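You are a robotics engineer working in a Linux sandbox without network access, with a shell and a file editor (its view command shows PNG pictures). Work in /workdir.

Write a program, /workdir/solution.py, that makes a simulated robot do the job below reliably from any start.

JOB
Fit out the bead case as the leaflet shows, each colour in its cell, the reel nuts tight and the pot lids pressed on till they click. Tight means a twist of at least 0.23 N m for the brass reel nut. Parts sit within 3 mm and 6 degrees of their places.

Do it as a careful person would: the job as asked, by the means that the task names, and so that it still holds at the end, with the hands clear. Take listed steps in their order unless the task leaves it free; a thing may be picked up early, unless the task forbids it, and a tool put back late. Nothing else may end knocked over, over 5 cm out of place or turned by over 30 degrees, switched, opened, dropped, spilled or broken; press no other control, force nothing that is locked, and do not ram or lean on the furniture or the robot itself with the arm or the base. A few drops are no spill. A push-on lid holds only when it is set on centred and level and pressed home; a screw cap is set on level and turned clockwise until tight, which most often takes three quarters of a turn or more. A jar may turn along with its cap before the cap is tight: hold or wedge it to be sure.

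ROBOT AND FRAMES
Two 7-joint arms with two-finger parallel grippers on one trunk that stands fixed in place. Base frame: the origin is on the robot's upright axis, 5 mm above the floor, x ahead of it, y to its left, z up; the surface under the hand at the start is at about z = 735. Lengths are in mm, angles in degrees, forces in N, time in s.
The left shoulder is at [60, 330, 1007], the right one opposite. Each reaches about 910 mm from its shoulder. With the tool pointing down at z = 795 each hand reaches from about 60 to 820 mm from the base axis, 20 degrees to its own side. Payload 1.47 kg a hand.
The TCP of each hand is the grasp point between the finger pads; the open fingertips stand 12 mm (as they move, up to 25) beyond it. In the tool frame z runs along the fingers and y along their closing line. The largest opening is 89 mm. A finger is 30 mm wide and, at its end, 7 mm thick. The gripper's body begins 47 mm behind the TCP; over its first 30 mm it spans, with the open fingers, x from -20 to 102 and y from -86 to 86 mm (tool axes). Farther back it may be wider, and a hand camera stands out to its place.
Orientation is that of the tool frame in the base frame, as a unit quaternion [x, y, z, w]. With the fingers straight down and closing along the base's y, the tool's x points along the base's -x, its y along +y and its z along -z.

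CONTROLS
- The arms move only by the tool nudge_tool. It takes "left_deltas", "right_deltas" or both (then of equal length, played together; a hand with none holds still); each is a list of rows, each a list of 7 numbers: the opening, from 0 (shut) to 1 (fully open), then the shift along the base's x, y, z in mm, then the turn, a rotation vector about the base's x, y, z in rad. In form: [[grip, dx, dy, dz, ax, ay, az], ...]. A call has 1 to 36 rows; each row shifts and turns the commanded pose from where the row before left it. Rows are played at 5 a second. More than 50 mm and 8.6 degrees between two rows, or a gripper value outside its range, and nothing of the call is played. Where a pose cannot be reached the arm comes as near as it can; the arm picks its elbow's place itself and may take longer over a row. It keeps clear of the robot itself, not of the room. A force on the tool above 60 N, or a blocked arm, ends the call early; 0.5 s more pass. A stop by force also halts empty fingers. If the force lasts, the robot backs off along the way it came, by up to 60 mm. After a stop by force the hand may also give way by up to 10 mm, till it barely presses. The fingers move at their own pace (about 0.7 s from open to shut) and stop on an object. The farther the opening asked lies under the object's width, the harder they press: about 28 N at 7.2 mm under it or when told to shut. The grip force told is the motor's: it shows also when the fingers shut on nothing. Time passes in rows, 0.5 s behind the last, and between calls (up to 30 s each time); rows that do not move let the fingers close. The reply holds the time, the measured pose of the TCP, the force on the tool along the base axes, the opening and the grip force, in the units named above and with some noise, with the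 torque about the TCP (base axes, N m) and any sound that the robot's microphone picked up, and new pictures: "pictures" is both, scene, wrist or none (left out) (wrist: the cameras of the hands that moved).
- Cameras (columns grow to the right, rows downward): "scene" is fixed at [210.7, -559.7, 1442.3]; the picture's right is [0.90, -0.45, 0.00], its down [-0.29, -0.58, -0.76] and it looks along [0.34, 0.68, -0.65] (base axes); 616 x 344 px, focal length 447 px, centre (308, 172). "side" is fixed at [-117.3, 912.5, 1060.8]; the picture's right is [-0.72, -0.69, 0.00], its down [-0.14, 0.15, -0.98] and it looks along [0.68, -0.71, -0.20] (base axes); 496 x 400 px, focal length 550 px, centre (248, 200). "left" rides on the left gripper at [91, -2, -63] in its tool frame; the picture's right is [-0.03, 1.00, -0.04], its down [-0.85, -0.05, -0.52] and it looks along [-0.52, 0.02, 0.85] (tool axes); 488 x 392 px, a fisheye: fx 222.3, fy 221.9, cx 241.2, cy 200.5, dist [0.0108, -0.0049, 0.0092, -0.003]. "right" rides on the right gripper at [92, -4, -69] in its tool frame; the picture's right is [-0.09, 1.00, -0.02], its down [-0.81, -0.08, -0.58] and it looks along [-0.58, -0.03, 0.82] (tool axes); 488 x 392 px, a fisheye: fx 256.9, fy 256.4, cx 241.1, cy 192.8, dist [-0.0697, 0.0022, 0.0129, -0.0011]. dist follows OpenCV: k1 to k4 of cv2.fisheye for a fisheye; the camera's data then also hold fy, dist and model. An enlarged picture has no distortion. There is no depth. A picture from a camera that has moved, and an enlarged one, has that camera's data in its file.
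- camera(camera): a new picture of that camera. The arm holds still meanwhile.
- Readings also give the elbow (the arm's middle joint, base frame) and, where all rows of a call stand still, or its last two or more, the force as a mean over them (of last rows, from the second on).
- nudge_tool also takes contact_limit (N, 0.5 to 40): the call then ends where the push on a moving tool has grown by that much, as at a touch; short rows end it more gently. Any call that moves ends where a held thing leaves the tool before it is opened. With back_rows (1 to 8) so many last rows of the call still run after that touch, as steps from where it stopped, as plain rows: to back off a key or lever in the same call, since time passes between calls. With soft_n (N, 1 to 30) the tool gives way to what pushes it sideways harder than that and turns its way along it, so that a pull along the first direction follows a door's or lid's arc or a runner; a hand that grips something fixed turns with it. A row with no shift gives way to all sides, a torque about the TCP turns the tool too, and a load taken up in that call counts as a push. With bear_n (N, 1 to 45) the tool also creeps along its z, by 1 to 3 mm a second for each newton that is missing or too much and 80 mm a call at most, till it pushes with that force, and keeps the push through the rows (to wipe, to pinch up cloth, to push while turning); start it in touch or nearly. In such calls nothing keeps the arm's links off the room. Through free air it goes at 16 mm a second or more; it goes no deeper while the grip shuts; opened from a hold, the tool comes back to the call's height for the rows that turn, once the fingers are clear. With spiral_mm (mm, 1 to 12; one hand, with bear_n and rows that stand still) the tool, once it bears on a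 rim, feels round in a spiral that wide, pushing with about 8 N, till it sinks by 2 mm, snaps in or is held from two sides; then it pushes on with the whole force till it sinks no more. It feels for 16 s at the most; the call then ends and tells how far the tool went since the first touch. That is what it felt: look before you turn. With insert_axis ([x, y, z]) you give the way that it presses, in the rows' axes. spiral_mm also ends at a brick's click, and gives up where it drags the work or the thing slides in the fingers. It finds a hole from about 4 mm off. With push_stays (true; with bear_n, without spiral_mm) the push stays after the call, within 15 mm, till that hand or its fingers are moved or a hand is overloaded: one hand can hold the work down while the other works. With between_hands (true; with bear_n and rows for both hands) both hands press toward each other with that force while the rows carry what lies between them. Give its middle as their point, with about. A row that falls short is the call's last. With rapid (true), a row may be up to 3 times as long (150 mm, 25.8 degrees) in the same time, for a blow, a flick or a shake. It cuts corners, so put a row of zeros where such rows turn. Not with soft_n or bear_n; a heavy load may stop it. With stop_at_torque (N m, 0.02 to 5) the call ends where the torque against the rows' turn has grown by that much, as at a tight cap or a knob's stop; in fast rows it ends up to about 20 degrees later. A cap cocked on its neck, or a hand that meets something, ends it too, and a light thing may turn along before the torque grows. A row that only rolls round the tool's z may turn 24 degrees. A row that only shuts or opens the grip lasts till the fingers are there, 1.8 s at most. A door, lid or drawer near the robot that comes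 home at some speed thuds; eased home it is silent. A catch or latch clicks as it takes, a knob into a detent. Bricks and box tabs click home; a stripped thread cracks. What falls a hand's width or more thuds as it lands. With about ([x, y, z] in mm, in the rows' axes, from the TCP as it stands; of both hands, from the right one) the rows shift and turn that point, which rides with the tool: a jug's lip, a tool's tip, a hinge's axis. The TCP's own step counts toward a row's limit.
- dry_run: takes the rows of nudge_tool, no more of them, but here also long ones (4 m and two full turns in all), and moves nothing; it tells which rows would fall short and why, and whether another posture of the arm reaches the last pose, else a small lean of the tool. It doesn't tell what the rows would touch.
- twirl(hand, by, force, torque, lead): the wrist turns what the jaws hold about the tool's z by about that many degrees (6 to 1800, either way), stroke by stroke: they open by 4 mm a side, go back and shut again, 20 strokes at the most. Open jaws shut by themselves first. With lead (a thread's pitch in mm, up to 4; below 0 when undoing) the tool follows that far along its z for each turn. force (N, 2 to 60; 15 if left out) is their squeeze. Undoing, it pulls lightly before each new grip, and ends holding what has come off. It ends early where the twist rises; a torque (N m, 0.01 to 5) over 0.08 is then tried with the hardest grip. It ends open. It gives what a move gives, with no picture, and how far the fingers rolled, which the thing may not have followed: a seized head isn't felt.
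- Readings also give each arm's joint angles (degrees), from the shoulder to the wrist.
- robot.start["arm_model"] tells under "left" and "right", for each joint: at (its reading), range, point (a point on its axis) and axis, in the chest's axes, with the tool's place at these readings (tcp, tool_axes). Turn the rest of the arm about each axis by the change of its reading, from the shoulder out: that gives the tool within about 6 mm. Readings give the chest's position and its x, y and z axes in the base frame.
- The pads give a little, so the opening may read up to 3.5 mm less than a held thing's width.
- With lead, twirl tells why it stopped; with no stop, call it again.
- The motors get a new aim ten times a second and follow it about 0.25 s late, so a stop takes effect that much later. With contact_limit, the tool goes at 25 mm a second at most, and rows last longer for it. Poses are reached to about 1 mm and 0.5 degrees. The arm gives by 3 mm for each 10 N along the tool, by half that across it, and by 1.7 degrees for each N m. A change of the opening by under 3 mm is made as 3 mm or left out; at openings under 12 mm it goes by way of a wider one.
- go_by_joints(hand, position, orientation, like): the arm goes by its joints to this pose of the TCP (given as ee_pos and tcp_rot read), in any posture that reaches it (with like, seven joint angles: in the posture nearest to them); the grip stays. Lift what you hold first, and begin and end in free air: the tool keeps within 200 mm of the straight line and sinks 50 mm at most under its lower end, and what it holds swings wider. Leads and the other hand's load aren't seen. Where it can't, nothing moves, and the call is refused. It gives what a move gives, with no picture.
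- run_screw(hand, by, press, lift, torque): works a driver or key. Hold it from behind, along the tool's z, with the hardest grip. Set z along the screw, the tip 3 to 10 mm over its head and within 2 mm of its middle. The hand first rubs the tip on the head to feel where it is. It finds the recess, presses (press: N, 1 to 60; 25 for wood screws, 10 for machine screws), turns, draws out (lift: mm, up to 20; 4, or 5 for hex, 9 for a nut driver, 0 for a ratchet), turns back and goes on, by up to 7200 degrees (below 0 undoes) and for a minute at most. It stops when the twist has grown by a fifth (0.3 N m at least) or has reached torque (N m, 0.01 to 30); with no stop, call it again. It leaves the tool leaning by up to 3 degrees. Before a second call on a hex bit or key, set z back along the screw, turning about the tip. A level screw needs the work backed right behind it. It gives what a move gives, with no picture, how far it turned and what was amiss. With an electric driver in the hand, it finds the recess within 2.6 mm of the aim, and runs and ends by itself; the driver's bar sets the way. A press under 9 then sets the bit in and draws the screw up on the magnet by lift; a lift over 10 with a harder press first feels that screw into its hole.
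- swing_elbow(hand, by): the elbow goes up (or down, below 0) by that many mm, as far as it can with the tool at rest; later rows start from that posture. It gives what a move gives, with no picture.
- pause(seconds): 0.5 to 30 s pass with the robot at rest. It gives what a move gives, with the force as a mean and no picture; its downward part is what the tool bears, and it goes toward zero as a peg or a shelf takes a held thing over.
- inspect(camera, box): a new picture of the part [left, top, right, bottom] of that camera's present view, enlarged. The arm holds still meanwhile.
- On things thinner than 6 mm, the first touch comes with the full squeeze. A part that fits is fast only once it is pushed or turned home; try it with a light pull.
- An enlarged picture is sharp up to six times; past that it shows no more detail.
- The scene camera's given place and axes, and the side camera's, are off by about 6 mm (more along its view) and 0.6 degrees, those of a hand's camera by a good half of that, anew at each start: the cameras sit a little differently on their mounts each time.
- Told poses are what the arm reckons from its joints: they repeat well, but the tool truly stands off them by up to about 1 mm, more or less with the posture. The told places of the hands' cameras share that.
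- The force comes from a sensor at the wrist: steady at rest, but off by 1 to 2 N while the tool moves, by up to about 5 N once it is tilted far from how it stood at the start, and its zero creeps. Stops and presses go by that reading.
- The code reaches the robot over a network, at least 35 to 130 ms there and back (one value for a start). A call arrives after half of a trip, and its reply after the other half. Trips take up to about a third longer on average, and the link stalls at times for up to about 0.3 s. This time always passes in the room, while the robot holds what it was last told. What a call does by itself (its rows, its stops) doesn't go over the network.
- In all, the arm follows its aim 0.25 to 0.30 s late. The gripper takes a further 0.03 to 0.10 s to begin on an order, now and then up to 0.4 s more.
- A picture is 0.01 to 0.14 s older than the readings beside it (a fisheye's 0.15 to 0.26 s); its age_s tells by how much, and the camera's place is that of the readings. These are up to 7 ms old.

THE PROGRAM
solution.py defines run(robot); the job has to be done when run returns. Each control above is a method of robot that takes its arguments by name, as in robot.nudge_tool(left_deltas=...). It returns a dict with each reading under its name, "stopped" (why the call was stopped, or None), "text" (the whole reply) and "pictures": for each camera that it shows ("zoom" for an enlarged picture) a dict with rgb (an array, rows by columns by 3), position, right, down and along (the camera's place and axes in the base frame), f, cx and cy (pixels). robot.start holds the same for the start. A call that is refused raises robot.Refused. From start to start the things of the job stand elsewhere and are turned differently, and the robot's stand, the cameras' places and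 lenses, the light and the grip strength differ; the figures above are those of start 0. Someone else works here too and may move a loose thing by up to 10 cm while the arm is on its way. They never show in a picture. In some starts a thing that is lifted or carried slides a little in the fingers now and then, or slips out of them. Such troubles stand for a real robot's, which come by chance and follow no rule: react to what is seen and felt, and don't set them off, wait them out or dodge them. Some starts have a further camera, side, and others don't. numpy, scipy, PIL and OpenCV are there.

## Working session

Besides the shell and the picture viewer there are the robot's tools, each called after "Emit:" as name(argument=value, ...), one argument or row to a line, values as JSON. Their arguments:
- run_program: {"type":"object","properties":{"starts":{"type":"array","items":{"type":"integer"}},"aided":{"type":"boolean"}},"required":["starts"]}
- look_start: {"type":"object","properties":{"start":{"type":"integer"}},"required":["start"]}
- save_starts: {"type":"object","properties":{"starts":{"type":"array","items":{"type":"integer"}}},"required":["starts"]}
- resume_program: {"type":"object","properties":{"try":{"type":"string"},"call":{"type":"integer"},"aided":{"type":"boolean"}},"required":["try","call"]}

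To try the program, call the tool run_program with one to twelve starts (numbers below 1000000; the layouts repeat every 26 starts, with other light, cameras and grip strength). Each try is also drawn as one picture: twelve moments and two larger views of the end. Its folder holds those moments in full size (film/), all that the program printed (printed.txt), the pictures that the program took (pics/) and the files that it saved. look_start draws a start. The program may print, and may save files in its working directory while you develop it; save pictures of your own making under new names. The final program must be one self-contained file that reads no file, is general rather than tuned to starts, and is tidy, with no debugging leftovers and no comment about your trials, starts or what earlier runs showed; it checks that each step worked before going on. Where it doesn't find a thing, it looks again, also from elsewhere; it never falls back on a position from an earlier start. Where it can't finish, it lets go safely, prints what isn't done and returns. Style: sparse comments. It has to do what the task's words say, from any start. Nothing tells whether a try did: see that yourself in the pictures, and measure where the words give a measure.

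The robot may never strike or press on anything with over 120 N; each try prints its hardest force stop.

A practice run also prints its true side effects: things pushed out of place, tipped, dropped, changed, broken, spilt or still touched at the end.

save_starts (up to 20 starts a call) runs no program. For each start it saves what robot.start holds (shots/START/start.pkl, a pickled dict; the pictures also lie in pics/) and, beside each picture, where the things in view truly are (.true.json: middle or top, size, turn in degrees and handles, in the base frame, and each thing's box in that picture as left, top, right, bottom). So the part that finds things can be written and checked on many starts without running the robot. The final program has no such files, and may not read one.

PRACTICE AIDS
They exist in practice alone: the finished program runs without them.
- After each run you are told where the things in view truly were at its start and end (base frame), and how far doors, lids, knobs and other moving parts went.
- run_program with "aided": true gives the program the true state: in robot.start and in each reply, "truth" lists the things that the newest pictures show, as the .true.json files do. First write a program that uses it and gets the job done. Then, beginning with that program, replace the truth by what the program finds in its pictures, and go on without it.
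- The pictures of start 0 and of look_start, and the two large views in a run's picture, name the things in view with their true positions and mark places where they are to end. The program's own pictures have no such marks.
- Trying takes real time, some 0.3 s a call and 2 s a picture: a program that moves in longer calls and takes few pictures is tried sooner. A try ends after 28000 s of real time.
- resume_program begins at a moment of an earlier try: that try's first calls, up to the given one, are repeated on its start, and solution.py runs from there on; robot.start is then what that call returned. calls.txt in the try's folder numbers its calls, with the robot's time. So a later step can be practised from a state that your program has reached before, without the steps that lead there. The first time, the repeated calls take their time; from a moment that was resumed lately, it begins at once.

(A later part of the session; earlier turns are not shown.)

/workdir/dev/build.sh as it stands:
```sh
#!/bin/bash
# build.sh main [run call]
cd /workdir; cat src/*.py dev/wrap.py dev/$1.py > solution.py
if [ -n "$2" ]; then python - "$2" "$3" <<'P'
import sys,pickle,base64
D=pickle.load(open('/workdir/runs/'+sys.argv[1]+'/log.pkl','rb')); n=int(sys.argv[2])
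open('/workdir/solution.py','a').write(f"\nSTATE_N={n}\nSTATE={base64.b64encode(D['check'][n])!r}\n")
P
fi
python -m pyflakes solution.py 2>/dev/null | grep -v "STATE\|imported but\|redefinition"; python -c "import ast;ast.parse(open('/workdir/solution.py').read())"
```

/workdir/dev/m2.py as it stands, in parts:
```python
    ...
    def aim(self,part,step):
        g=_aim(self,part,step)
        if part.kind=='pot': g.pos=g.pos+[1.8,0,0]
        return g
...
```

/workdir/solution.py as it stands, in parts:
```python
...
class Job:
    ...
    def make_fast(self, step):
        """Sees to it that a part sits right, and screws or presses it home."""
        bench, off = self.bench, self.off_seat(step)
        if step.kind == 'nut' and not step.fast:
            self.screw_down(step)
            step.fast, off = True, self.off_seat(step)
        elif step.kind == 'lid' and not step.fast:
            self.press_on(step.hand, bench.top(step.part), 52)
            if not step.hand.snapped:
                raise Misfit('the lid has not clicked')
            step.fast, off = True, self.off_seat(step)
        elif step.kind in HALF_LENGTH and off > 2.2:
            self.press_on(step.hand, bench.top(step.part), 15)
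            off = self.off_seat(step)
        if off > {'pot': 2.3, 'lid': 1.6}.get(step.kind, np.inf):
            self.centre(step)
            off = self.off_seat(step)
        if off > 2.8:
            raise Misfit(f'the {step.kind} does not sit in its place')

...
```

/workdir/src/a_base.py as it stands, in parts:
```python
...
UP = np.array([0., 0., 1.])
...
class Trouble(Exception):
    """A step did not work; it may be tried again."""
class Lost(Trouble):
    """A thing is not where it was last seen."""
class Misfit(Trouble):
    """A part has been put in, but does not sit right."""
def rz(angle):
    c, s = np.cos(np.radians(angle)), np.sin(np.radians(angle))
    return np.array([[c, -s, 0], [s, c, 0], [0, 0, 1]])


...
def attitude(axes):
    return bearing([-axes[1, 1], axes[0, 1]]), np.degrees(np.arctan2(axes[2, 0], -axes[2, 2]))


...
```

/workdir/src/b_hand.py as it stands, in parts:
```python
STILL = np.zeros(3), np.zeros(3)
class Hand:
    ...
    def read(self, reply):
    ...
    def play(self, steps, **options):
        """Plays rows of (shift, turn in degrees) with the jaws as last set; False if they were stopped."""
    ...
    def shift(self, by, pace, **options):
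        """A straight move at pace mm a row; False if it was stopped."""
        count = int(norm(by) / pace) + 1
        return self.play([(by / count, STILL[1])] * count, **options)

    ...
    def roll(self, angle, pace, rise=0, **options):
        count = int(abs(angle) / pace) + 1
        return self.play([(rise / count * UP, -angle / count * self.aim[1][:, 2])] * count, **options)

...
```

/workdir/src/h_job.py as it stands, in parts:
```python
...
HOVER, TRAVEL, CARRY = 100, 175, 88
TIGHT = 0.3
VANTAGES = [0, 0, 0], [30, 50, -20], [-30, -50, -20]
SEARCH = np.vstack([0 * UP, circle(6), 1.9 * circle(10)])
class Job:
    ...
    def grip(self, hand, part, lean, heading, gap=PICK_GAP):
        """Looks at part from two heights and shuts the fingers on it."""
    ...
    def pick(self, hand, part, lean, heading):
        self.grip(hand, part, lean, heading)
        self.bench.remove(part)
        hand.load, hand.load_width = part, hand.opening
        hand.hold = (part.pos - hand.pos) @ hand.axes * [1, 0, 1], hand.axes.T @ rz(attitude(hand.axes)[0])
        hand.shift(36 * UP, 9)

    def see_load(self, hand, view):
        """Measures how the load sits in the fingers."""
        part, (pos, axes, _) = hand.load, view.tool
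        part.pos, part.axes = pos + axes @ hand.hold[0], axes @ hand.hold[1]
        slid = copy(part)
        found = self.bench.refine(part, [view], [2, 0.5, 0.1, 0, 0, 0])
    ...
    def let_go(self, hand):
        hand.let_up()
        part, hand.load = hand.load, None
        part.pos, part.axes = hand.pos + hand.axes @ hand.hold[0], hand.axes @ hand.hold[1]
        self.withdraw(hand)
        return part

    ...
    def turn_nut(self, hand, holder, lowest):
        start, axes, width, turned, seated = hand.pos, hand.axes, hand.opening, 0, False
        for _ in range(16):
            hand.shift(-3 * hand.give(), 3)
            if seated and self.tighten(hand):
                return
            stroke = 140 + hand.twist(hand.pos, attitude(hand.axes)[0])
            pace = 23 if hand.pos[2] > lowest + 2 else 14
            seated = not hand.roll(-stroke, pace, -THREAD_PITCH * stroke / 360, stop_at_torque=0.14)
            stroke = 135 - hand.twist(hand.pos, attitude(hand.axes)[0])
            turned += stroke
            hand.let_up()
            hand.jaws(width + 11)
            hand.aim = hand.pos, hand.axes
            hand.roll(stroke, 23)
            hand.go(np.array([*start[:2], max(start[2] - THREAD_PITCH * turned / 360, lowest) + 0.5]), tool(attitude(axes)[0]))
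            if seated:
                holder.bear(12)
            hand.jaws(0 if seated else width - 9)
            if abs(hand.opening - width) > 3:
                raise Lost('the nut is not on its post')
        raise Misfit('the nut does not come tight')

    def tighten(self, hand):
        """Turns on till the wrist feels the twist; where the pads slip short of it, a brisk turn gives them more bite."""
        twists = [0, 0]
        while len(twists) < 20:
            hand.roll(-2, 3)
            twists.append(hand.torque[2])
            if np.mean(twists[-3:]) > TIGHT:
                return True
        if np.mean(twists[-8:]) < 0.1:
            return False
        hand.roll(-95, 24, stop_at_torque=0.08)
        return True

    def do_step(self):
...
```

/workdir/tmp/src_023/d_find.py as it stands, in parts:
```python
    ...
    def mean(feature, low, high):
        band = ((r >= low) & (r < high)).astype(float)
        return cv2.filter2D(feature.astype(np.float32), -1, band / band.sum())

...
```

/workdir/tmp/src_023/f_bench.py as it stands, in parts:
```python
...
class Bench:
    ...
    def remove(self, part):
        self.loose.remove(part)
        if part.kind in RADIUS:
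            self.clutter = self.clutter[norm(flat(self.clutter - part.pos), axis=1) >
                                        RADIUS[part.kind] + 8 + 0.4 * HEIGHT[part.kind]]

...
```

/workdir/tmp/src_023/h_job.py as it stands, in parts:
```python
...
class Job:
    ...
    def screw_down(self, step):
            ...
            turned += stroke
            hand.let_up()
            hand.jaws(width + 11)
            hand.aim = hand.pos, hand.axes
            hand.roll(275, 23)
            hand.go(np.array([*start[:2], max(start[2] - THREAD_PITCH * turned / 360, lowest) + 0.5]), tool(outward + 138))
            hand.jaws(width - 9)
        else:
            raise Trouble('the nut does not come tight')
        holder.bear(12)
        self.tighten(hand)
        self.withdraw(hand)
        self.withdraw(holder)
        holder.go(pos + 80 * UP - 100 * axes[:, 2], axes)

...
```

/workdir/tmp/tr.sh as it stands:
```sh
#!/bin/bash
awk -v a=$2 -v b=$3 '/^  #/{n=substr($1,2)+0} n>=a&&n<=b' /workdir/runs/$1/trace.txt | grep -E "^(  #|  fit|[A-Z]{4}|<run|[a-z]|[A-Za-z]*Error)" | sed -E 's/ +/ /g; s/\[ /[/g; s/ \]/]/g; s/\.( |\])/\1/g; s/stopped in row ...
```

```bash
cd /workdir; tmp/tr.sh 027_start26 535 545 150 | grep -v "^ fit"; grep -h " pick" runs/023_*/trace.txt | grep -v "<pick\|fit" | sed -E 's/.*F \[ *([-0-9.]+) +([-0-9.]+) +([-0-9.]+) *\].*/\3/' | sort -n | awk '{a[NR]=$1} END{print NR,a[1],a[2],a[3],a[int(NR/2)],a[NR]}'
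python - <<'P'
def sub(f,a,b):
    s=open(f).read(); assert s.count(a)==1,(f,a,s.count(a)); open(f,'w').write(s.replace(a,b))
J='src/h_job.py'
sub(J,"""        twists = [0, 0]
        while len(twists) < 20:
            hand.roll(-2, 3)
            twists.append(hand.torque[2])
            if np.mean(twists[-3:]) > TIGHT:
                return True
        if np.mean(twists[-8:]) < 0.1:
            return False
        hand.roll(-95, 24, stop_at_torque=0.08)
        return True
""","""        twists, most = [0, 0], 0
        while len(twists) < 22 and most < TIGHT:
            hand.roll(-2, 3)
            twists.append(hand.torque[2])
            most = max(most, np.mean(twists[-3:]))
        if SEATED < most < TIGHT:
            hand.roll(-119, 24, stop_at_torque=float(max(TIGHT - twists[-1], 0.1)))
        return most > SEATED
""")
sub(J,"TIGHT = 0.3\n","SEATED, TIGHT = 0.14, 0.3\n")
sub(J,"stop_at_torque=0.14","stop_at_torque=SEATED")
sub(J,"raise Misfit('the nut does not come tight')","raise Trouble('the nut does not come tight')")
sub(J,"""        self.grip(hand, part, lean, heading)
        self.bench.remove(part)
        hand.load, hand.load_width = part, hand.opening
        hand.hold = (part.pos - hand.pos) @ hand.axes * [1, 0, 1], hand.axes.T @ rz(attitude(hand.axes)[0])
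        hand.shift(36 * UP, 9)
""","""        self.grip(hand, part, lean, heading)
        self.bench.remove(part)
        hand.load, hand.load_width, start = part, hand.opening, hand.pos
        hand.hold = (part.pos - hand.pos) @ hand.axes * [1, 0, 1], hand.axes.T @ rz(attitude(hand.axes)[0])
        hand.play([(3 * UP, STILL[1])] * 2 + [STILL] * 2)
        if hand.force[2] < -2.2:
            hand.shift(start - hand.aim[0], 3)
            self.let_go(hand)
            raise Lost(f'the {part.kind} does not come up freely')
        hand.shift(30 * UP, 10)
""")
P
dev/build.sh m2 023_start26 259
```

```text
 #535 t758 R ease<grip<pick [477.7 185.4 818.9] [49 0.2] F [-0.6 -0.4 -0.4] T -0.02 o 35.3
 #536 t759 R ease<grip<pick [477.5 185.7 817.4] [49 0.2] F [-0.5 -0.2 -0.3] T -0.02 o 35.3
 #537 t760 R ease<grip<pick [477.5 185.9 817.7] [49 0.3] F [-0.5 -0.1 -0.4] T -0.02 o 35.3
 #538 t760 R ease<grip<pick [478.3 185.9 816.7] [49 -0.4] F [-0.6 -0.2 -0.2] T -0.01 o 35.3
 #539 t762 R lower<grip<pick [478.3 185.8 805] [49 -0.4] F [-0.4 -0.1 -0.2] T -0.02 o 35.3
 #540 t764 R rest<jaws<grip [478.2 185.9 805.2] [49.2 -0.4] F [-0.5 -0.2 -0.1] T -0.03 o 21.7 g 27.4
 #541 t765 R pick<do_step [477.9 186.4 841.4] [49.3 -0.4] F [-0.3 -0.1 -4] T 0.03 o 22.0
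 #542 t771 R go<travel<line_up [476.9 184.4 866.1] [-178.9 -0.4] F [-0.7 0.1 -3.4] T -0.02 o 21.7
TROUBLE Trouble the nut has shifted in the fingers
 #544 t774 R go<travel<set_down [507.1 -44 857.2] [85.4 -0.5] F [-0.8 -0.2 -0.4] T -0.02 o 13.3 stopped in row 13 (right hand): the held thing left th
TROUBLE Lost the nut has slipped out of the fingers
 #545 t775 R let_up<withdraw<free_hands [508.2 -43.6 858.7] [85.5 -0.5] F [-0.5 -0.2 -0.4] T -0.03 o 13.3
169 -1.8 -1.6 -1.6 -0.5 0.7
```

Emit:
resume_program(
  try="023_start26",
  call=259,
  aided=true,
)

```text
start 26: the program ran to its end; ended at 727 s after 235 calls; force stops 0; side effects: none; picture: runs/028_start26/film.png
truly, at the start (base frame, mm): oak bead case middle [513.0, 104.0, 762.0], turned 93.0 degrees; long divider middle [662.0, 92.0, 755.0], turned -56.0 degrees; short divider middle [644.0, -83.0, 755.0], turned -160.0 degrees; short divider middle [658.0, -121.0, 755.0], turned -160.0 degrees; short divider middle [672.0, -160.0, 755.0], turned -160.0 degrees; orange bead pot middle [438.0, 343.0, 762.0], turned -26.0 degrees; green bead pot middle [520.0, -80.0, 762.0], turned 6.0 degrees; yellow bead pot middle [409.0, 526.0, 762.0], turned 175.0 degrees; blue bead pot middle [537.0, 514.0, 762.0], turned -178.0 degrees; purple bead pot middle [706.0, 487.0, 762.0], turned -169.0 degrees; red bead pot middle [655.0, 261.0, 762.0], turned -27.0 degrees; pink cord reel middle [438.0, -78.0, 752.0], turned 13.0 degrees; teal cord reel middle [585.0, 356.0, 752.0], turned -131.0 degrees; white pot lid middle [652.0, 389.0, 741.0], turned 96.0 degrees; white pot lid middle [338.0, 338.0, 741.0], turned -37.0 degrees; white pot lid middle [516.0, 432.0, 741.0], turned 85.0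 degrees
truly, at the end (base frame, mm): oak bead case middle [511.0, 104.0, 762.0], turned 94.0 degrees; long divider middle [511.0, 104.0, 757.0], turned -86.0 degrees; short divider middle [507.0, 161.0, 757.0], turned -176.0 degrees; short divider middle [511.0, 104.0, 757.0], turned -176.0 degrees; short divider middle [515.0, 48.0, 757.0], turned -176.0 degrees; orange bead pot middle [438.0, 343.0, 762.0], turned -26.0 degrees; green bead pot middle [520.0, -80.0, 762.0], turned 6.0 degrees; yellow bead pot middle [480.0, 131.0, 769.0], turned 89.0 degrees; blue bead pot middle [537.0, 514.0, 762.0], turned -178.0 degrees; purple bead pot middle [706.0, 487.0, 762.0], turned -169.0 degrees; red bead pot middle [655.0, 261.0, 762.0], turned -27.0 degrees; pink cord reel middle [534.0, 191.0, 759.0], turned 46.0 degrees; teal cord reel middle [478.0, 188.0, 759.0], turned -162.0 degrees; white pot lid middle [652.0, 389.0, 741.0], turned 96.0 degrees; white pot lid middle [338.0, 338.0, 741.0], turned -37.0 degrees; white pot lid middle [516.0, 432.0, 741.0], turned 85.0 degrees
The bead case is fitted out.
```

```bash
cd /workdir; grep "tighten" runs/028_start26/trace.txt | sed -E 's/.* \[ *([-0-9.]+) +[-0-9.]+ *\] F .* T ([-0-9.]+) o [0-9.]+ q \[[^]]*\]/\1:\2/' | tr '\n' ' '; echo; grep " [LR] pick" runs/028_start26/trace.txt | cut -c1-110; grep -n "centre" runs/028_start26/trace.txt | wc -l;  grep "fit off_seat.* \(pot\|lid\|nut\)" runs/028_start26/trace.txt | sed -E 's/ +/ /g' | cut -c1-170 | tail -6
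```

```text
114.5:0.1 112.4:0.17 110.8:0.21 108.8:0.24 106.6:0.21 104.3:0.2 102.6:0.19 100.4:0.16 98.5:0.14 96.3:0.12 94.2:0.1 92.3:0.06 90.3:0.05 88.1:0.01 86.3:0.03 84.2:0.1 82.5:0.15 80.8:0.16 78.8:0.24 76.6:0.24 -42.5:0.08 
  #273 t426 L pick<do_step<do_step [317.1 187.7 768.3] [0.2 0. ] F [ 0.   0.  -0.3] T 0.0 o 22.3 q [-6 39 13 1
  #274 t427 L pick<do_step<do_step [317.  187.7 798.8] [0.1 0. ] F [0.2 0.1 0. ] T 0.0 o 22.3 q [-3 36 19 15]
  #424 t642 L pick<do_step<do_step [410.  527.4 799.1] [30.   0.1] F [ 0.2 -0.4 -0.1] T 0.0 o 43.1 q [-142  11
  #425 t644 L pick<do_step<do_step [410. 527. 829.] [30.   0.1] F [ 0.1 -0.4 -0.3] T 0.0 o 43.1 q [-128   98  
  #450 t677 L pick<do_step<do_step [358.  109.3 767.2] [-29.9  -0.1] F [ 0.2 -0.3  0.5] T 0.0 o 45.6 q [-91 13
  #451 t678 L pick<do_step<do_step [357.7 108.7 797. ] [-29.9  -0.1] F [ 0.2 -0.2  0.5] T 0.01 o 45.6 q [-86 1
0
 fit off_seat<make_fast nut [409] share 0.72 d [ 0.01 -0.07 -0.01] [ 0. -0. -0.] at [478.05 187.39 774.52]
 fit off_seat<make_fast nut [409] share 0.78 d [-0.02 -0.1 -3.96] [ 0. -0. 0.] at [478.08 187.37 774.57]
 fit off_seat<make_fast nut [409] share 0.38 d [ 0.04 -0.06 1.65] [-0. -0. 0.] at [478.04 187.42 784.18]
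 fit off_seat<make_fast pot [441] share 0.35 d [ 0.56 -1.57 -0. ] [ 0. -0. 0.] at [483.29 131.62 741.48] ERR [ 0.29 -0.38 -0.52]
 fit off_seat<make_fast lid [466] share 0.78 d [ 0.39 -0.69 0.22] [-0.65 -0.22 -0. ] at [482.08 131.52 787.77]
 fit off_seat<make_fast lid [490] share 0.75 d [ 0.82 0.14 -0.33] [-0.97 -0.38 0. ] at [481.39 131.78 787.06]
```

```bash
cd /workdir; dev/build.sh m1; sed -i "s/'lid': 1.6}.get/'lid': 1.3}.get/" solution.py
```

```text
(no output)
```

Emit:
run_program(
  starts=[37,31,33,35,63,52,54,56,27,29,58,60],
  aided=true,
)

```text
start 37: the program ran to its end; ended at 1647 s after 1227 calls; force stops 0; side effects: none; picture: runs/029_start37/film.png
truly, at the start (base frame, mm): oak bead case middle [527.0, 81.0, 776.0], turned -99.0 degrees; long divider middle [683.0, 107.0, 769.0], turned -69.0 degrees; short divider middle [690.0, -71.0, 769.0], turned -173.0 degrees; short divider middle [695.0, -111.0, 769.0], turned -173.0 degrees; short divider middle [700.0, -151.0, 769.0], turned -173.0 degrees; green bead pot middle [625.0, 365.0, 776.0], turned -155.0 degrees; red bead pot middle [521.0, 329.0, 776.0], turned -162.0 degrees; yellow bead pot middle [724.0, -224.0, 776.0], turned -18.0 degrees; orange bead pot middle [477.0, 405.0, 776.0], turned 5.0 degrees; blue bead pot middle [661.0, 310.0, 776.0], turned -72.0 degrees; purple bead pot middle [502.0, -179.0, 776.0], turned 88.0 degrees; teal cord reel middle [342.0, 426.0, 766.0], turned -99.0 degrees; pink cord reel middle [402.0, 264.0, 766.0], turned -154.0 degrees; white pot lid middle [680.0, 499.0, 755.0], turned -14.0 degrees; white pot lid middle [393.0, 30.0, 755.0], turned -179.0 degrees; white pot lid middle [414.0, 361.0, 755.0], turned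 -108.0 degrees
truly, at the end (base frame, mm): oak bead case middle [519.0, 81.0, 776.0], turned -98.0 degrees; long divider middle [519.0, 81.0, 771.0], turned -98.0 degrees; short divider middle [527.0, 136.0, 771.0], turned 172.0 degrees; short divider middle [519.0, 81.0, 771.0], turned 172.0 degrees; short divider middle [512.0, 26.0, 771.0], turned 172.0 degrees; green bead pot middle [557.0, 160.0, 782.0], turned 168.0 degrees; red bead pot middle [550.0, 105.0, 782.0], turned 114.0 degrees; yellow bead pot middle [543.0, 51.0, 782.0], turned 34.0 degrees; orange bead pot middle [502.0, 169.0, 782.0], turned -63.0 degrees; blue bead pot middle [495.0, 113.0, 782.0], turned 175.0 degrees; purple bead pot middle [488.0, 57.0, 782.0], turned 170.0 degrees; teal cord reel middle [481.0, 2.0, 773.0], turned -152.0 degrees; pink cord reel middle [535.0, -5.0, 773.0], turned -160.0 degrees; white pot lid middle [706.0, 457.0, 755.0], turned 160.0 degrees; white pot lid middle [393.0, 30.0, 755.0], turned -179.0 degrees; white pot lid middle [414.0, 361.0, 755.0], turned -108.0 degrees
Setback: the long divider has slipped out of the fingers
Setback: the fingers found nothing to press on
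Setback: the fingers found nothing to press on
Setback: the long divider does not sit in its place
Setback: the reel has slipped out of the fingers
Setback: the lid has slipped out of the fingers
Setback: no lid for this place is to be seen
Setback: no lid for this place is to be seen
Setback: no lid for this place is to be seen
Setback: no lid for this place is to be seen
Setback: no lid for this place is to be seen
Not done: lid in back cell 1, lid in front cell 3, lid in front cell 2, lid in front cell 1
t 1646.5 calls 1227

start 31: the program ran to its end; ended at 1677 s after 1193 calls; force stops 0; side effects: none; picture: runs/029_start31/film.png
truly, at the start (base frame, mm): oak bead case middle [600.0, -57.0, 770.0], turned -99.0 degrees; long divider middle [711.0, -81.0, 763.0], turned -93.0 degrees; short divider middle [682.0, -241.0, 763.0], turned 173.0 degrees; short divider middle [677.0, -281.0, 763.0], turned -7.0 degrees; short divider middle [672.0, -321.0, 763.0], turned 173.0 degrees; orange bead pot middle [469.0, -106.0, 770.0], turned -13.0 degrees; purple bead pot middle [526.0, 99.0, 770.0], turned 104.0 degrees; yellow bead pot middle [423.0, 207.0, 770.0], turned 37.0 degrees; red bead pot middle [609.0, 258.0, 770.0], turned 173.0 degrees; blue bead pot middle [503.0, 269.0, 770.0], turned -109.0 degrees; green bead pot middle [789.0, 3.0, 770.0], turned -170.0 degrees; pink cord reel middle [481.0, -391.0, 760.0], turned 18.0 degrees; teal cord reel middle [485.0, 44.0, 760.0], turned -173.0 degrees; white pot lid middle [667.0, 143.0, 749.0], turned 10.0 degrees; white pot lid middle [656.0, 218.0, 749.0], turned 76.0 degrees; white pot lid middle [493.0, 167.0, 749.0], turned -44.0 degrees
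truly, at the end (base frame, mm): oak bead case middle [599.0, -59.0, 770.0], turned -99.0 degrees; long divider middle [599.0, -59.0, 765.0], turned -99.0 degrees; short divider middle [608.0, -4.0, 765.0], turned 171.0 degrees; short divider middle [599.0, -59.0, 765.0], turned -9.0 degrees; short divider middle [590.0, -114.0, 765.0], turned 171.0 degrees; orange bead pot middle [639.0, 20.0, 776.0], turned 8.0 degrees; purple bead pot middle [632.0, -36.0, 776.0], turned 123.0 degrees; yellow bead pot middle [623.0, -92.0, 776.0], turned 43.0 degrees; red bead pot middle [585.0, 29.0, 776.0], turned 135.0 degrees; blue bead pot middle [576.0, -27.0, 776.0], turned -149.0 degrees; green bead pot middle [567.0, -81.0, 776.0], turned -163.0 degrees; pink cord reel middle [558.0, -137.0, 767.0], turned 54.0 degrees; teal cord reel middle [613.0, -146.0, 767.0], turned 157.0 degrees; white pot lid middle [632.0, -36.0, 800.0], turned 92.0 degrees; white pot lid middle [639.0, 20.0, 800.0], turned 37.0 degrees; white pot lid middle [585.0, 29.0, 800.0], turned -53.0 degrees
Setback: the nut is not where it was
The bead case is fitted out.
t 1676.4 calls 1193

start 33: the program ran to its end; ended at 455 s after 274 calls; force stops 0; side effects: none; picture: runs/029_start33/film.png
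truly, at the start (base frame, mm): oak bead case middle [611.0, -85.0, 761.0], turned -104.0 degrees; long divider middle [754.0, -4.0, 753.0], turned -93.0 degrees; short divider middle [769.0, -169.0, 753.0], turned 173.0 degrees; short divider middle [764.0, -209.0, 753.0], turned 173.0 degrees; short divider middle [759.0, -249.0, 753.0], turned 173.0 degrees; red bead pot middle [626.0, 321.0, 760.0], turned -11.0 degrees; purple bead pot middle [717.0, -345.0, 760.0], turned 173.0 degrees; yellow bead pot middle [554.0, 211.0, 760.0], turned 64.0 degrees; orange bead pot middle [493.0, 154.0, 760.0], turned 140.0 degrees; green bead pot middle [784.0, 149.0, 760.0], turned -35.0 degrees; blue bead pot middle [819.0, 214.0, 760.0], turned -106.0 degrees; teal cord reel middle [476.0, -54.0, 751.0], turned -2.0 degrees; pink cord reel middle [725.0, 153.0, 751.0], turned 95.0 degrees; white pot lid middle [554.0, 311.0, 740.0], turned -118.0 degrees; white pot lid middle [467.0, 337.0, 740.0], turned 79.0 degrees; white pot lid middle [450.0, -272.0, 740.0], turned 125.0 degrees
truly, at the end (base frame, mm): oak bead case middle [611.0, -85.0, 761.0], turned -104.0 degrees; long divider middle [754.0, -4.0, 753.0], turned -93.0 degrees; short divider middle [769.0, -169.0, 753.0], turned 173.0 degrees; short divider middle [764.0, -209.0, 753.0], turned 173.0 degrees; short divider middle [759.0, -249.0, 753.0], turned 173.0 degrees; red bead pot middle [626.0, 321.0, 760.0], turned -11.0 degrees; purple bead pot middle [717.0, -345.0, 760.0], turned 173.0 degrees; yellow bead pot middle [554.0, 211.0, 760.0], turned 64.0 degrees; orange bead pot middle [493.0, 154.0, 760.0], turned 140.0 degrees; green bead pot middle [784.0, 149.0, 760.0], turned -35.0 degrees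; blue bead pot middle [819.0, 214.0, 760.0], turned -106.0 degrees; teal cord reel middle [476.0, -54.0, 751.0], turned -2.0 degrees; pink cord reel middle [725.0, 153.0, 751.0], turned 95.0 degrees; white pot lid middle [554.0, 311.0, 740.0], turned -118.0 degrees; white pot lid middle [467.0, 337.0, 740.0], turned 79.0 degrees; white pot lid middle [450.0, -272.0, 740.0], turned 125.0 degrees
Setback: no hand can get at the long divider
Setback: no hand can get at the long divider
Setback: no hand can get at the long divider
Setback: no hand can get at the long divider
Setback: no hand can get at the long divider
Setback: no hand can get at the long divider
Not done: long divider, short divider 1, short divider 2, short divider 3, reel in back cell 4, reel in front cell 4, nut in back cell 4, nut in front cell 4, pot in back cell 3, pot in back cell 2, pot in back cell 1, pot in front cell 3, pot in front cell 2, pot in front cell 1, lid in back cell 3, lid in back cell 2, lid in back cell 1, lid in front cell 3, lid in front cell 2, lid in front cell 1
t 455.4 calls 274

start 35: the program ran to its end; ended at 1511 s after 1120 calls; force stops 0; side effects: none; picture: runs/029_start35/film.png
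truly, at the start (base frame, mm): oak bead case middle [523.0, -18.0, 771.0], turned -101.0 degrees; long divider middle [670.0, -46.0, 763.0], turned -80.0 degrees; short divider middle [623.0, -214.0, 763.0], turned -154.0 degrees; short divider middle [642.0, -254.0, 763.0], turned -154.0 degrees; short divider middle [662.0, -294.0, 763.0], turned -154.0 degrees; green bead pot middle [520.0, -264.0, 771.0], turned 80.0 degrees; red bead pot middle [484.0, 171.0, 771.0], turned -2.0 degrees; yellow bead pot middle [428.0, 54.0, 771.0], turned -171.0 degrees; purple bead pot middle [489.0, 295.0, 771.0], turned -5.0 degrees; orange bead pot middle [705.0, 395.0, 771.0], turned -126.0 degrees; blue bead pot middle [711.0, 174.0, 771.0], turned -105.0 degrees; teal cord reel middle [643.0, 252.0, 760.0], turned -29.0 degrees; pink cord reel middle [753.0, 303.0, 760.0], turned 19.0 degrees; white pot lid middle [463.0, -215.0, 748.0], turned 48.0 degrees; white pot lid middle [432.0, -305.0, 748.0], turned 20.0 degrees; white pot lid middle [383.0, 131.0, 748.0], turned 139.0 degrees
truly, at the end (base frame, mm): oak bead case middle [520.0, -20.0, 771.0], turned -102.0 degrees; long divider middle [520.0, -19.0, 765.0], turned -102.0 degrees; short divider middle [533.0, 40.0, 765.0], turned 168.0 degrees; short divider middle [520.0, -20.0, 765.0], turned 168.0 degrees; short divider middle [507.0, -79.0, 765.0], turned 168.0 degrees; green bead pot middle [569.0, 64.0, 778.0], turned 98.0 degrees; red bead pot middle [557.0, 5.0, 778.0], turned -29.0 degrees; yellow bead pot middle [543.0, -57.0, 778.0], turned -123.0 degrees; purple bead pot middle [510.0, 77.0, 778.0], turned -62.0 degrees; orange bead pot middle [497.0, 17.0, 778.0], turned 177.0 degrees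; blue bead pot middle [483.0, -43.0, 778.0], turned 168.0 degrees; teal cord reel middle [471.0, -103.0, 767.0], turned -60.0 degrees; pink cord reel middle [531.0, -116.0, 767.0], turned 8.0 degrees; white pot lid middle [557.0, 5.0, 804.0], turned 51.0 degrees; white pot lid middle [543.0, -57.0, 804.0], turned 53.0 degrees; white pot lid middle [497.0, 17.0, 804.0], turned 156.0 degrees
Setback: the reel is not where it was
The bead case is fitted out.
t 1510.7 calls 1120

start 63: the program ran to its end; ended at 1940 s after 1460 calls; force stops 0; side effects: none; picture: runs/029_start63/film.png
truly, at the start (base frame, mm): oak bead case middle [527.0, 81.0, 776.0], turned -99.0 degrees; long divider middle [683.0, 107.0, 769.0], turned -69.0 degrees; short divider middle [690.0, -71.0, 769.0], turned -173.0 degrees; short divider middle [695.0, -111.0, 769.0], turned -173.0 degrees; short divider middle [700.0, -151.0, 769.0], turned -173.0 degrees; green bead pot middle [625.0, 365.0, 776.0], turned -155.0 degrees; red bead pot middle [521.0, 329.0, 776.0], turned -162.0 degrees; yellow bead pot middle [724.0, -225.0, 776.0], turned -18.0 degrees; orange bead pot middle [477.0, 405.0, 776.0], turned 5.0 degrees; blue bead pot middle [661.0, 310.0, 776.0], turned -72.0 degrees; purple bead pot middle [502.0, -179.0, 776.0], turned 88.0 degrees; teal cord reel middle [342.0, 426.0, 766.0], turned -99.0 degrees; pink cord reel middle [402.0, 264.0, 766.0], turned -154.0 degrees; white pot lid middle [680.0, 499.0, 755.0], turned -14.0 degrees; white pot lid middle [393.0, 30.0, 755.0], turned -179.0 degrees; white pot lid middle [414.0, 360.0, 755.0], turned -108.0 degrees
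truly, at the end (base frame, mm): oak bead case middle [527.0, 80.0, 776.0], turned -97.0 degrees; long divider middle [527.0, 80.0, 771.0], turned -97.0 degrees; short divider middle [535.0, 135.0, 771.0], turned 173.0 degrees; short divider middle [527.0, 80.0, 771.0], turned 173.0 degrees; short divider middle [520.0, 25.0, 771.0], turned 173.0 degrees; green bead pot middle [566.0, 160.0, 782.0], turned -177.0 degrees; red bead pot middle [558.0, 104.0, 782.0], turned 90.0 degrees; yellow bead pot middle [551.0, 49.0, 782.0], turned 34.0 degrees; orange bead pot middle [510.0, 167.0, 782.0], turned -63.0 degrees; blue bead pot middle [503.0, 111.0, 782.0], turned 176.0 degrees; purple bead pot middle [496.0, 55.0, 782.0], turned 80.0 degrees; teal cord reel middle [488.0, 1.0, 773.0], turned 149.0 degrees; pink cord reel middle [545.0, -7.0, 773.0], turned -147.0 degrees; white pot lid middle [566.0, 160.0, 806.0], turned -78.0 degrees; white pot lid middle [503.0, 111.0, 806.0], turned 170.0 degrees; white pot lid middle [510.0, 167.0, 806.0], turned -69.0 degrees
Setback: the reel does not go in
Setback: the pot has slipped out of the fingers
Setback: the pot has slipped out of the fingers
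Setback: the lid has shifted in the fingers
The bead case is fitted out.
t 1939.5 calls 1460

start 52: the program ran to its end; ended at 1567 s after 1137 calls; force stops 0; side effects: none; picture: runs/029_start52/film.png
truly, at the start (base frame, mm): oak bead case middle [513.0, 104.0, 762.0], turned 93.0 degrees; long divider middle [662.0, 92.0, 755.0], turned -56.0 degrees; short divider middle [644.0, -83.0, 755.0], turned -160.0 degrees; short divider middle [658.0, -121.0, 755.0], turned -160.0 degrees; short divider middle [672.0, -160.0, 755.0], turned -160.0 degrees; orange bead pot middle [438.0, 343.0, 762.0], turned -26.0 degrees; green bead pot middle [520.0, -80.0, 762.0], turned 6.0 degrees; yellow bead pot middle [409.0, 526.0, 762.0], turned 175.0 degrees; blue bead pot middle [537.0, 514.0, 762.0], turned -178.0 degrees; purple bead pot middle [706.0, 487.0, 762.0], turned -169.0 degrees; red bead pot middle [655.0, 261.0, 762.0], turned -27.0 degrees; pink cord reel middle [438.0, -78.0, 752.0], turned 13.0 degrees; teal cord reel middle [585.0, 356.0, 752.0], turned -131.0 degrees; white pot lid middle [652.0, 389.0, 741.0], turned 96.0 degrees; white pot lid middle [338.0, 338.0, 741.0], turned -37.0 degrees; white pot lid middle [516.0, 432.0, 741.0], turned 85.0 degrees
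truly, at the end (base frame, mm): oak bead case middle [513.0, 101.0, 762.0], turned 93.0 degrees; long divider middle [512.0, 101.0, 757.0], turned -87.0 degrees; short divider middle [509.0, 158.0, 757.0], turned -177.0 degrees; short divider middle [512.0, 101.0, 757.0], turned -177.0 degrees; short divider middle [516.0, 45.0, 757.0], turned -177.0 degrees; orange bead pot middle [489.0, 15.0, 769.0], turned -84.0 degrees; green bead pot middle [487.0, 71.0, 769.0], turned -5.0 degrees; yellow bead pot middle [484.0, 128.0, 769.0], turned 88.0 degrees; blue bead pot middle [545.0, 18.0, 769.0], turned 126.0 degrees; purple bead pot middle [542.0, 75.0, 769.0], turned 133.0 degrees; red bead pot middle [539.0, 131.0, 769.0], turned -24.0 degrees; pink cord reel middle [536.0, 187.0, 759.0], turned 30.0 degrees; teal cord reel middle [480.0, 185.0, 759.0], turned -146.0 degrees; white pot lid middle [542.0, 75.0, 793.0], turned -7.0 degrees; white pot lid middle [484.0, 128.0, 793.0], turned -79.0 degrees; white pot lid middle [539.0, 131.0, 793.0], turned 27.0 degrees
Setback: it found no way there; nothing moved
Setback: the lid is not where it was
The bead case is fitted out.
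t 1566.6 calls 1137

start 54: the program ran to its end; ended at 1632 s after 1182 calls; force stops 0; side effects: none; picture: runs/029_start54/film.png
truly, at the start (base frame, mm): oak bead case middle [508.0, 30.0, 775.0], turned -81.0 degrees; long divider middle [635.0, 82.0, 767.0], turned -79.0 degrees; short divider middle [649.0, -141.0, 767.0], turned -163.0 degrees; short divider middle [662.0, -183.0, 767.0], turned -163.0 degrees; short divider middle [674.0, -224.0, 767.0], turned -163.0 degrees; orange bead pot middle [528.0, 272.0, 774.0], turned -51.0 degrees; purple bead pot middle [300.0, 424.0, 774.0], turned 121.0 degrees; yellow bead pot middle [435.0, 323.0, 774.0], turned -56.0 degrees; red bead pot middle [727.0, 68.0, 774.0], turned 100.0 degrees; blue bead pot middle [607.0, 337.0, 774.0], turned -2.0 degrees; green bead pot middle [371.0, 72.0, 774.0], turned 50.0 degrees; pink cord reel middle [737.0, -79.0, 764.0], turned -53.0 degrees; teal cord reel middle [416.0, 241.0, 764.0], turned -50.0 degrees; white pot lid middle [726.0, 351.0, 752.0], turned 77.0 degrees; white pot lid middle [337.0, 241.0, 752.0], turned -99.0 degrees; white pot lid middle [430.0, 422.0, 752.0], turned 121.0 degrees
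truly, at the end (base frame, mm): oak bead case middle [506.0, 32.0, 775.0], turned -81.0 degrees; long divider middle [506.0, 32.0, 769.0], turned -81.0 degrees; short divider middle [497.0, 91.0, 769.0], turned -171.0 degrees; short divider middle [505.0, 32.0, 769.0], turned -171.0 degrees; short divider middle [515.0, -27.0, 769.0], turned -171.0 degrees; orange bead pot middle [521.0, 126.0, 782.0], turned -91.0 degrees; purple bead pot middle [531.0, 66.0, 782.0], turned 54.0 degrees; yellow bead pot middle [539.0, 7.0, 782.0], turned -93.0 degrees; red bead pot middle [462.0, 116.0, 782.0], turned 110.0 degrees; blue bead pot middle [472.0, 57.0, 782.0], turned -39.0 degrees; green bead pot middle [481.0, -2.0, 782.0], turned 43.0 degrees; pink cord reel middle [490.0, -63.0, 771.0], turned -88.0 degrees; teal cord reel middle [549.0, -53.0, 771.0], turned -72.0 degrees; white pot lid middle [531.0, 66.0, 807.0], turned -64.0 degrees; white pot lid middle [462.0, 116.0, 807.0], turned -120.0 degrees; white pot lid middle [521.0, 126.0, 807.0], turned 69.0 degrees
Setback: the nut has slipped out of the fingers
Setback: the pot has slipped out of the fingers
The bead case is fitted out.
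t 1631.7 calls 1182

start 56: the program ran to its end; ended at 1709 s after 1195 calls; force stops 0; side effects: none; picture: runs/029_start56/film.png
truly, at the start (base frame, mm): oak bead case middle [501.0, -44.0, 761.0], turned -100.0 degrees; long divider middle [693.0, 56.0, 753.0], turned -91.0 degrees; short divider middle [637.0, -259.0, 753.0], turned -149.0 degrees; short divider middle [659.0, -298.0, 753.0], turned -149.0 degrees; short divider middle [682.0, -336.0, 753.0], turned -149.0 degrees; purple bead pot middle [748.0, 165.0, 761.0], turned 68.0 degrees; green bead pot middle [540.0, 343.0, 761.0], turned 169.0 degrees; yellow bead pot middle [759.0, 80.0, 761.0], turned -61.0 degrees; orange bead pot middle [539.0, -228.0, 761.0], turned -17.0 degrees; red bead pot middle [631.0, 325.0, 761.0], turned 80.0 degrees; blue bead pot middle [417.0, 151.0, 761.0], turned 108.0 degrees; teal cord reel middle [759.0, -79.0, 750.0], turned -65.0 degrees; pink cord reel middle [531.0, -338.0, 750.0], turned -124.0 degrees; white pot lid middle [726.0, -192.0, 738.0], turned -171.0 degrees; white pot lid middle [616.0, 206.0, 738.0], turned 74.0 degrees; white pot lid middle [584.0, 124.0, 738.0], turned -66.0 degrees
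truly, at the end (base frame, mm): oak bead case middle [495.0, -42.0, 761.0], turned -101.0 degrees; long divider middle [495.0, -42.0, 756.0], turned -101.0 degrees; short divider middle [506.0, 18.0, 756.0], turned 169.0 degrees; short divider middle [495.0, -42.0, 756.0], turned 169.0 degrees; short divider middle [484.0, -102.0, 756.0], turned 169.0 degrees; purple bead pot middle [542.0, 44.0, 768.0], turned 12.0 degrees; green bead pot middle [531.0, -17.0, 768.0], turned 97.0 degrees; yellow bead pot middle [519.0, -77.0, 768.0], turned -117.0 degrees; orange bead pot middle [481.0, 54.0, 768.0], turned -58.0 degrees; red bead pot middle [470.0, -6.0, 768.0], turned 24.0 degrees; blue bead pot middle [459.0, -66.0, 768.0], turned 82.0 degrees; teal cord reel middle [449.0, -126.0, 758.0], turned -13.0 degrees; pink cord reel middle [508.0, -138.0, 758.0], turned -106.0 degrees; white pot lid middle [531.0, -17.0, 794.0], turned 163.0 degrees; white pot lid middle [542.0, 44.0, 794.0], turned 33.0 degrees; white pot lid middle [481.0, 54.0, 794.0], turned -91.0 degrees
Setback: the fingers found nothing to press on
Setback: the pot is not where it was
The bead case is fitted out.
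t 1708.5 calls 1195

start 27: the program ran to its end; ended at 1501 s after 1109 calls; force stops 0; side effects: none; picture: runs/029_start27/film.png
truly, at the start (base frame, mm): oak bead case middle [568.0, 140.0, 769.0], turned -61.0 degrees; long divider middle [720.0, 82.0, 757.0], turned -83.0 degrees; short divider middle [753.0, -89.0, 762.0], turned -151.0 degrees; short divider middle [772.0, -123.0, 762.0], turned -151.0 degrees; short divider middle [791.0, -158.0, 762.0], turned -151.0 degrees; blue bead pot middle [351.0, 475.0, 769.0], turned -70.0 degrees; orange bead pot middle [567.0, 393.0, 769.0], turned -130.0 degrees; yellow bead pot middle [529.0, -189.0, 769.0], turned 21.0 degrees; purple bead pot middle [496.0, 275.0, 769.0], turned 77.0 degrees; red bead pot middle [416.0, 241.0, 769.0], turned 94.0 degrees; green bead pot middle [664.0, -264.0, 769.0], turned -49.0 degrees; teal cord reel middle [653.0, 496.0, 759.0], turned 158.0 degrees; pink cord reel middle [405.0, 152.0, 759.0], turned -152.0 degrees; white pot lid middle [408.0, 334.0, 748.0], turned 121.0 degrees; white pot lid middle [682.0, 302.0, 748.0], turned -133.0 degrees; white pot lid middle [478.0, 473.0, 748.0], turned -66.0 degrees
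truly, at the end (base frame, mm): oak bead case middle [567.0, 138.0, 769.0], turned -62.0 degrees; long divider middle [566.0, 138.0, 764.0], turned -62.0 degrees; short divider middle [541.0, 186.0, 764.0], turned -151.0 degrees; short divider middle [567.0, 138.0, 764.0], turned -151.0 degrees; short divider middle [592.0, 90.0, 764.0], turned -152.0 degrees; blue bead pot middle [551.0, 224.0, 775.0], turned -147.0 degrees; orange bead pot middle [577.0, 176.0, 775.0], turned -162.0 degrees; yellow bead pot middle [604.0, 126.0, 775.0], turned 19.0 degrees; purple bead pot middle [503.0, 198.0, 775.0], turned 120.0 degrees; red bead pot middle [529.0, 149.0, 775.0], turned 92.0 degrees; green bead pot middle [556.0, 101.0, 775.0], turned -66.0 degrees; teal cord reel middle [582.0, 52.0, 766.0], turned 143.0 degrees; pink cord reel middle [630.0, 79.0, 766.0], turned -167.0 degrees; white pot lid middle [503.0, 198.0, 799.0], turned 106.0 degrees; white pot lid middle [577.0, 176.0, 799.0], turned -120.0 degrees; white pot lid middle [551.0, 224.0, 799.0], turned -97.0 degrees
Setback: the reel is not where it was
The bead case is fitted out.
t 1501.1 calls 1109

start 29: the program ran to its end; ended at 497 s after 311 calls; force stops 0; side effects: none; picture: runs/029_start29/film.png
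truly, at the start (base frame, mm): oak bead case middle [527.0, -192.0, 760.0], turned -118.0 degrees; long divider middle [666.0, -218.0, 748.0], turned -105.0 degrees; short divider middle [605.0, -393.0, 753.0], turned 157.0 degrees; short divider middle [588.0, -432.0, 753.0], turned 157.0 degrees; short divider middle [572.0, -471.0, 753.0], turned 157.0 degrees; purple bead pot middle [702.0, 192.0, 760.0], turned 3.0 degrees; green bead pot middle [733.0, -26.0, 760.0], turned 135.0 degrees; yellow bead pot middle [528.0, -549.0, 760.0], turned -104.0 degrees; orange bead pot middle [632.0, 94.0, 760.0], turned 57.0 degrees; red bead pot middle [382.0, -454.0, 760.0], turned -133.0 degrees; blue bead pot middle [709.0, 60.0, 760.0], turned -139.0 degrees; teal cord reel middle [500.0, 106.0, 750.0], turned 41.0 degrees; pink cord reel middle [489.0, 6.0, 750.0], turned -77.0 degrees; white pot lid middle [595.0, 195.0, 738.0], turned -126.0 degrees; white pot lid middle [367.0, -157.0, 738.0], turned 86.0 degrees; white pot lid middle [431.0, 247.0, 738.0], turned 34.0 degrees
truly, at the end (base frame, mm): oak bead case middle [527.0, -192.0, 760.0], turned -118.0 degrees; long divider middle [527.0, -192.0, 755.0], turned -118.0 degrees; short divider middle [604.0, -393.0, 753.0], turned 157.0 degrees; short divider middle [471.0, 463.0, 748.0], turned 80.0 degrees; short divider middle [572.0, -471.0, 753.0], turned 157.0 degrees; purple bead pot middle [702.0, 192.0, 760.0], turned 3.0 degrees; green bead pot middle [733.0, -26.0, 760.0], turned 135.0 degrees; yellow bead pot middle [528.0, -549.0, 760.0], turned -104.0 degrees; orange bead pot middle [632.0, 94.0, 760.0], turned 57.0 degrees; red bead pot middle [382.0, -454.0, 760.0], turned -133.0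 degrees; blue bead pot middle [709.0, 60.0, 760.0], turned -139.0 degrees; teal cord reel middle [500.0, 106.0, 750.0], turned 41.0 degrees; pink cord reel middle [489.0, 6.0, 750.0], turned -77.0 degrees; white pot lid middle [595.0, 195.0, 738.0], turned -126.0 degrees; white pot lid middle [367.0, -157.0, 738.0], turned 86.0 degrees; white pot lid middle [431.0, 247.0, 738.0], turned 34.0 degrees
Setback: the long divider has slipped out of the fingers
Setback: the long divider is not where it was
Setback: no long divider for this place is to be seen
Setback: no long divider for this place is to be seen
Setback: the long divider has shifted in the fingers
Setback: the long divider has shifted in the fingers
Not done: long divider, short divider 1, short divider 2, short divider 3, reel in back cell 4, reel in front cell 4, nut in back cell 4, nut in front cell 4, pot in back cell 3, pot in back cell 2, pot in back cell 1, pot in front cell 3, pot in front cell 2, pot in front cell 1, lid in back cell 3, lid in back cell 2, lid in back cell 1, lid in front cell 3, lid in front cell 2, lid in front cell 1
t 496.8 calls 311

start 58: the program ran to its end; ended at 1541 s after 1031 calls; force stops 0; side effects: none; picture: runs/029_start58/film.png
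truly, at the start (base frame, mm): oak bead case middle [581.0, -71.0, 765.0], turned -120.0 degrees; long divider middle [733.0, -55.0, 757.0], turned -113.0 degrees; short divider middle [685.0, -326.0, 757.0], turned 128.0 degrees; short divider middle [650.0, -353.0, 757.0], turned 128.0 degrees; short divider middle [598.0, -404.0, 752.0], turned 136.0 degrees; red bead pot middle [741.0, -208.0, 764.0], turned 53.0 degrees; purple bead pot middle [558.0, 301.0, 764.0], turned 168.0 degrees; yellow bead pot middle [675.0, 143.0, 764.0], turned -3.0 degrees; orange bead pot middle [688.0, 310.0, 764.0], turned -112.0 degrees; green bead pot middle [558.0, 153.0, 764.0], turned 161.0 degrees; blue bead pot middle [848.0, 122.0, 764.0], turned -9.0 degrees; teal cord reel middle [347.0, -368.0, 754.0], turned -54.0 degrees; pink cord reel middle [745.0, 220.0, 754.0], turned -50.0 degrees; white pot lid middle [483.0, 62.0, 741.0], turned 85.0 degrees; white pot lid middle [476.0, 276.0, 741.0], turned -138.0 degrees; white pot lid middle [447.0, -10.0, 741.0], turned -127.0 degrees
truly, at the end (base frame, mm): oak bead case middle [580.0, -70.0, 765.0], turned -121.0 degrees; long divider middle [580.0, -70.0, 759.0], turned -121.0 degrees; short divider middle [612.0, -18.0, 759.0], turned 149.0 degrees; short divider middle [581.0, -70.0, 759.0], turned 149.0 degrees; short divider middle [549.0, -122.0, 759.0], turned -31.0 degrees; red bead pot middle [653.0, -8.0, 772.0], turned 37.0 degrees; purple bead pot middle [622.0, -59.0, 772.0], turned 92.0 degrees; yellow bead pot middle [590.0, -112.0, 772.0], turned -20.0 degrees; orange bead pot middle [601.0, 25.0, 772.0], turned -99.0 degrees; green bead pot middle [570.0, -28.0, 772.0], turned -171.0 degrees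; blue bead pot middle [538.0, -80.0, 772.0], turned -70.0 degrees; teal cord reel middle [507.0, -133.0, 761.0], turned -70.0 degrees; pink cord reel middle [558.0, -165.0, 761.0], turned -81.0 degrees; white pot lid middle [653.0, -8.0, 797.0], turned 54.0 degrees; white pot lid middle [601.0, 25.0, 797.0], turned -125.0 degrees; white pot lid middle [570.0, -28.0, 797.0], turned 126.0 degrees
Setback: the short divider has shifted in the fingers
The bead case is fitted out.
t 1541.4 calls 1031

start 60: the program ran to its end; ended at 1632 s after 1148 calls; force stops 0; side effects: none; picture: runs/029_start60/film.png
truly, at the start (base frame, mm): oak bead case middle [651.0, 4.0, 757.0], turned -89.0 degrees; long divider middle [777.0, -35.0, 750.0], turned -104.0 degrees; short divider middle [732.0, -181.0, 750.0], turned 173.0 degrees; short divider middle [728.0, -221.0, 750.0], turned 174.0 degrees; short divider middle [724.0, -261.0, 750.0], turned 174.0 degrees; blue bead pot middle [716.0, 383.0, 756.0], turned -59.0 degrees; orange bead pot middle [549.0, 95.0, 756.0], turned 91.0 degrees; yellow bead pot middle [628.0, 245.0, 756.0], turned -174.0 degrees; purple bead pot middle [840.0, -73.0, 756.0], turned 42.0 degrees; red bead pot middle [747.0, -381.0, 756.0], turned 14.0 degrees; green bead pot middle [511.0, 300.0, 756.0], turned 92.0 degrees; teal cord reel middle [704.0, 192.0, 747.0], turned 121.0 degrees; pink cord reel middle [547.0, -102.0, 747.0], turned -38.0 degrees; white pot lid middle [875.0, 155.0, 736.0], turned -147.0 degrees; white pot lid middle [734.0, 247.0, 736.0], turned -177.0 degrees; white pot lid middle [869.0, 406.0, 736.0], turned -31.0 degrees
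truly, at the end (base frame, mm): oak bead case middle [650.0, 5.0, 757.0], turned -90.0 degrees; long divider middle [649.0, 5.0, 751.0], turned -90.0 degrees; short divider middle [650.0, 60.0, 751.0], turned 180.0 degrees; short divider middle [649.0, 5.0, 751.0], turned 180.0 degrees; short divider middle [650.0, -51.0, 751.0], turned 180.0 degrees; blue bead pot middle [677.0, 89.0, 763.0], turned -120.0 degrees; orange bead pot middle [677.0, 33.0, 763.0], turned 30.0 degrees; yellow bead pot middle [677.0, -22.0, 763.0], turned 171.0 degrees; purple bead pot middle [622.0, 87.0, 763.0], turned 132.0 degrees; red bead pot middle [622.0, 32.0, 763.0], turned 59.0 degrees; green bead pot middle [622.0, -23.0, 763.0], turned 47.0 degrees; teal cord reel middle [622.0, -77.0, 753.0], turned 91.0 degrees; pink cord reel middle [676.0, -78.0, 753.0], turned -37.0 degrees; white pot lid middle [622.0, 87.0, 786.0], turned -102.0 degrees; white pot lid middle [677.0, 33.0, 786.0], turned 138.0 degrees; white pot lid middle [677.0, 89.0, 786.0], turned -76.0 degrees
Setback: no nut for this place is to be seen
Setback: no nut for this place is to be seen
The bead case is fitted out.
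t 1631.5 calls 1148
```

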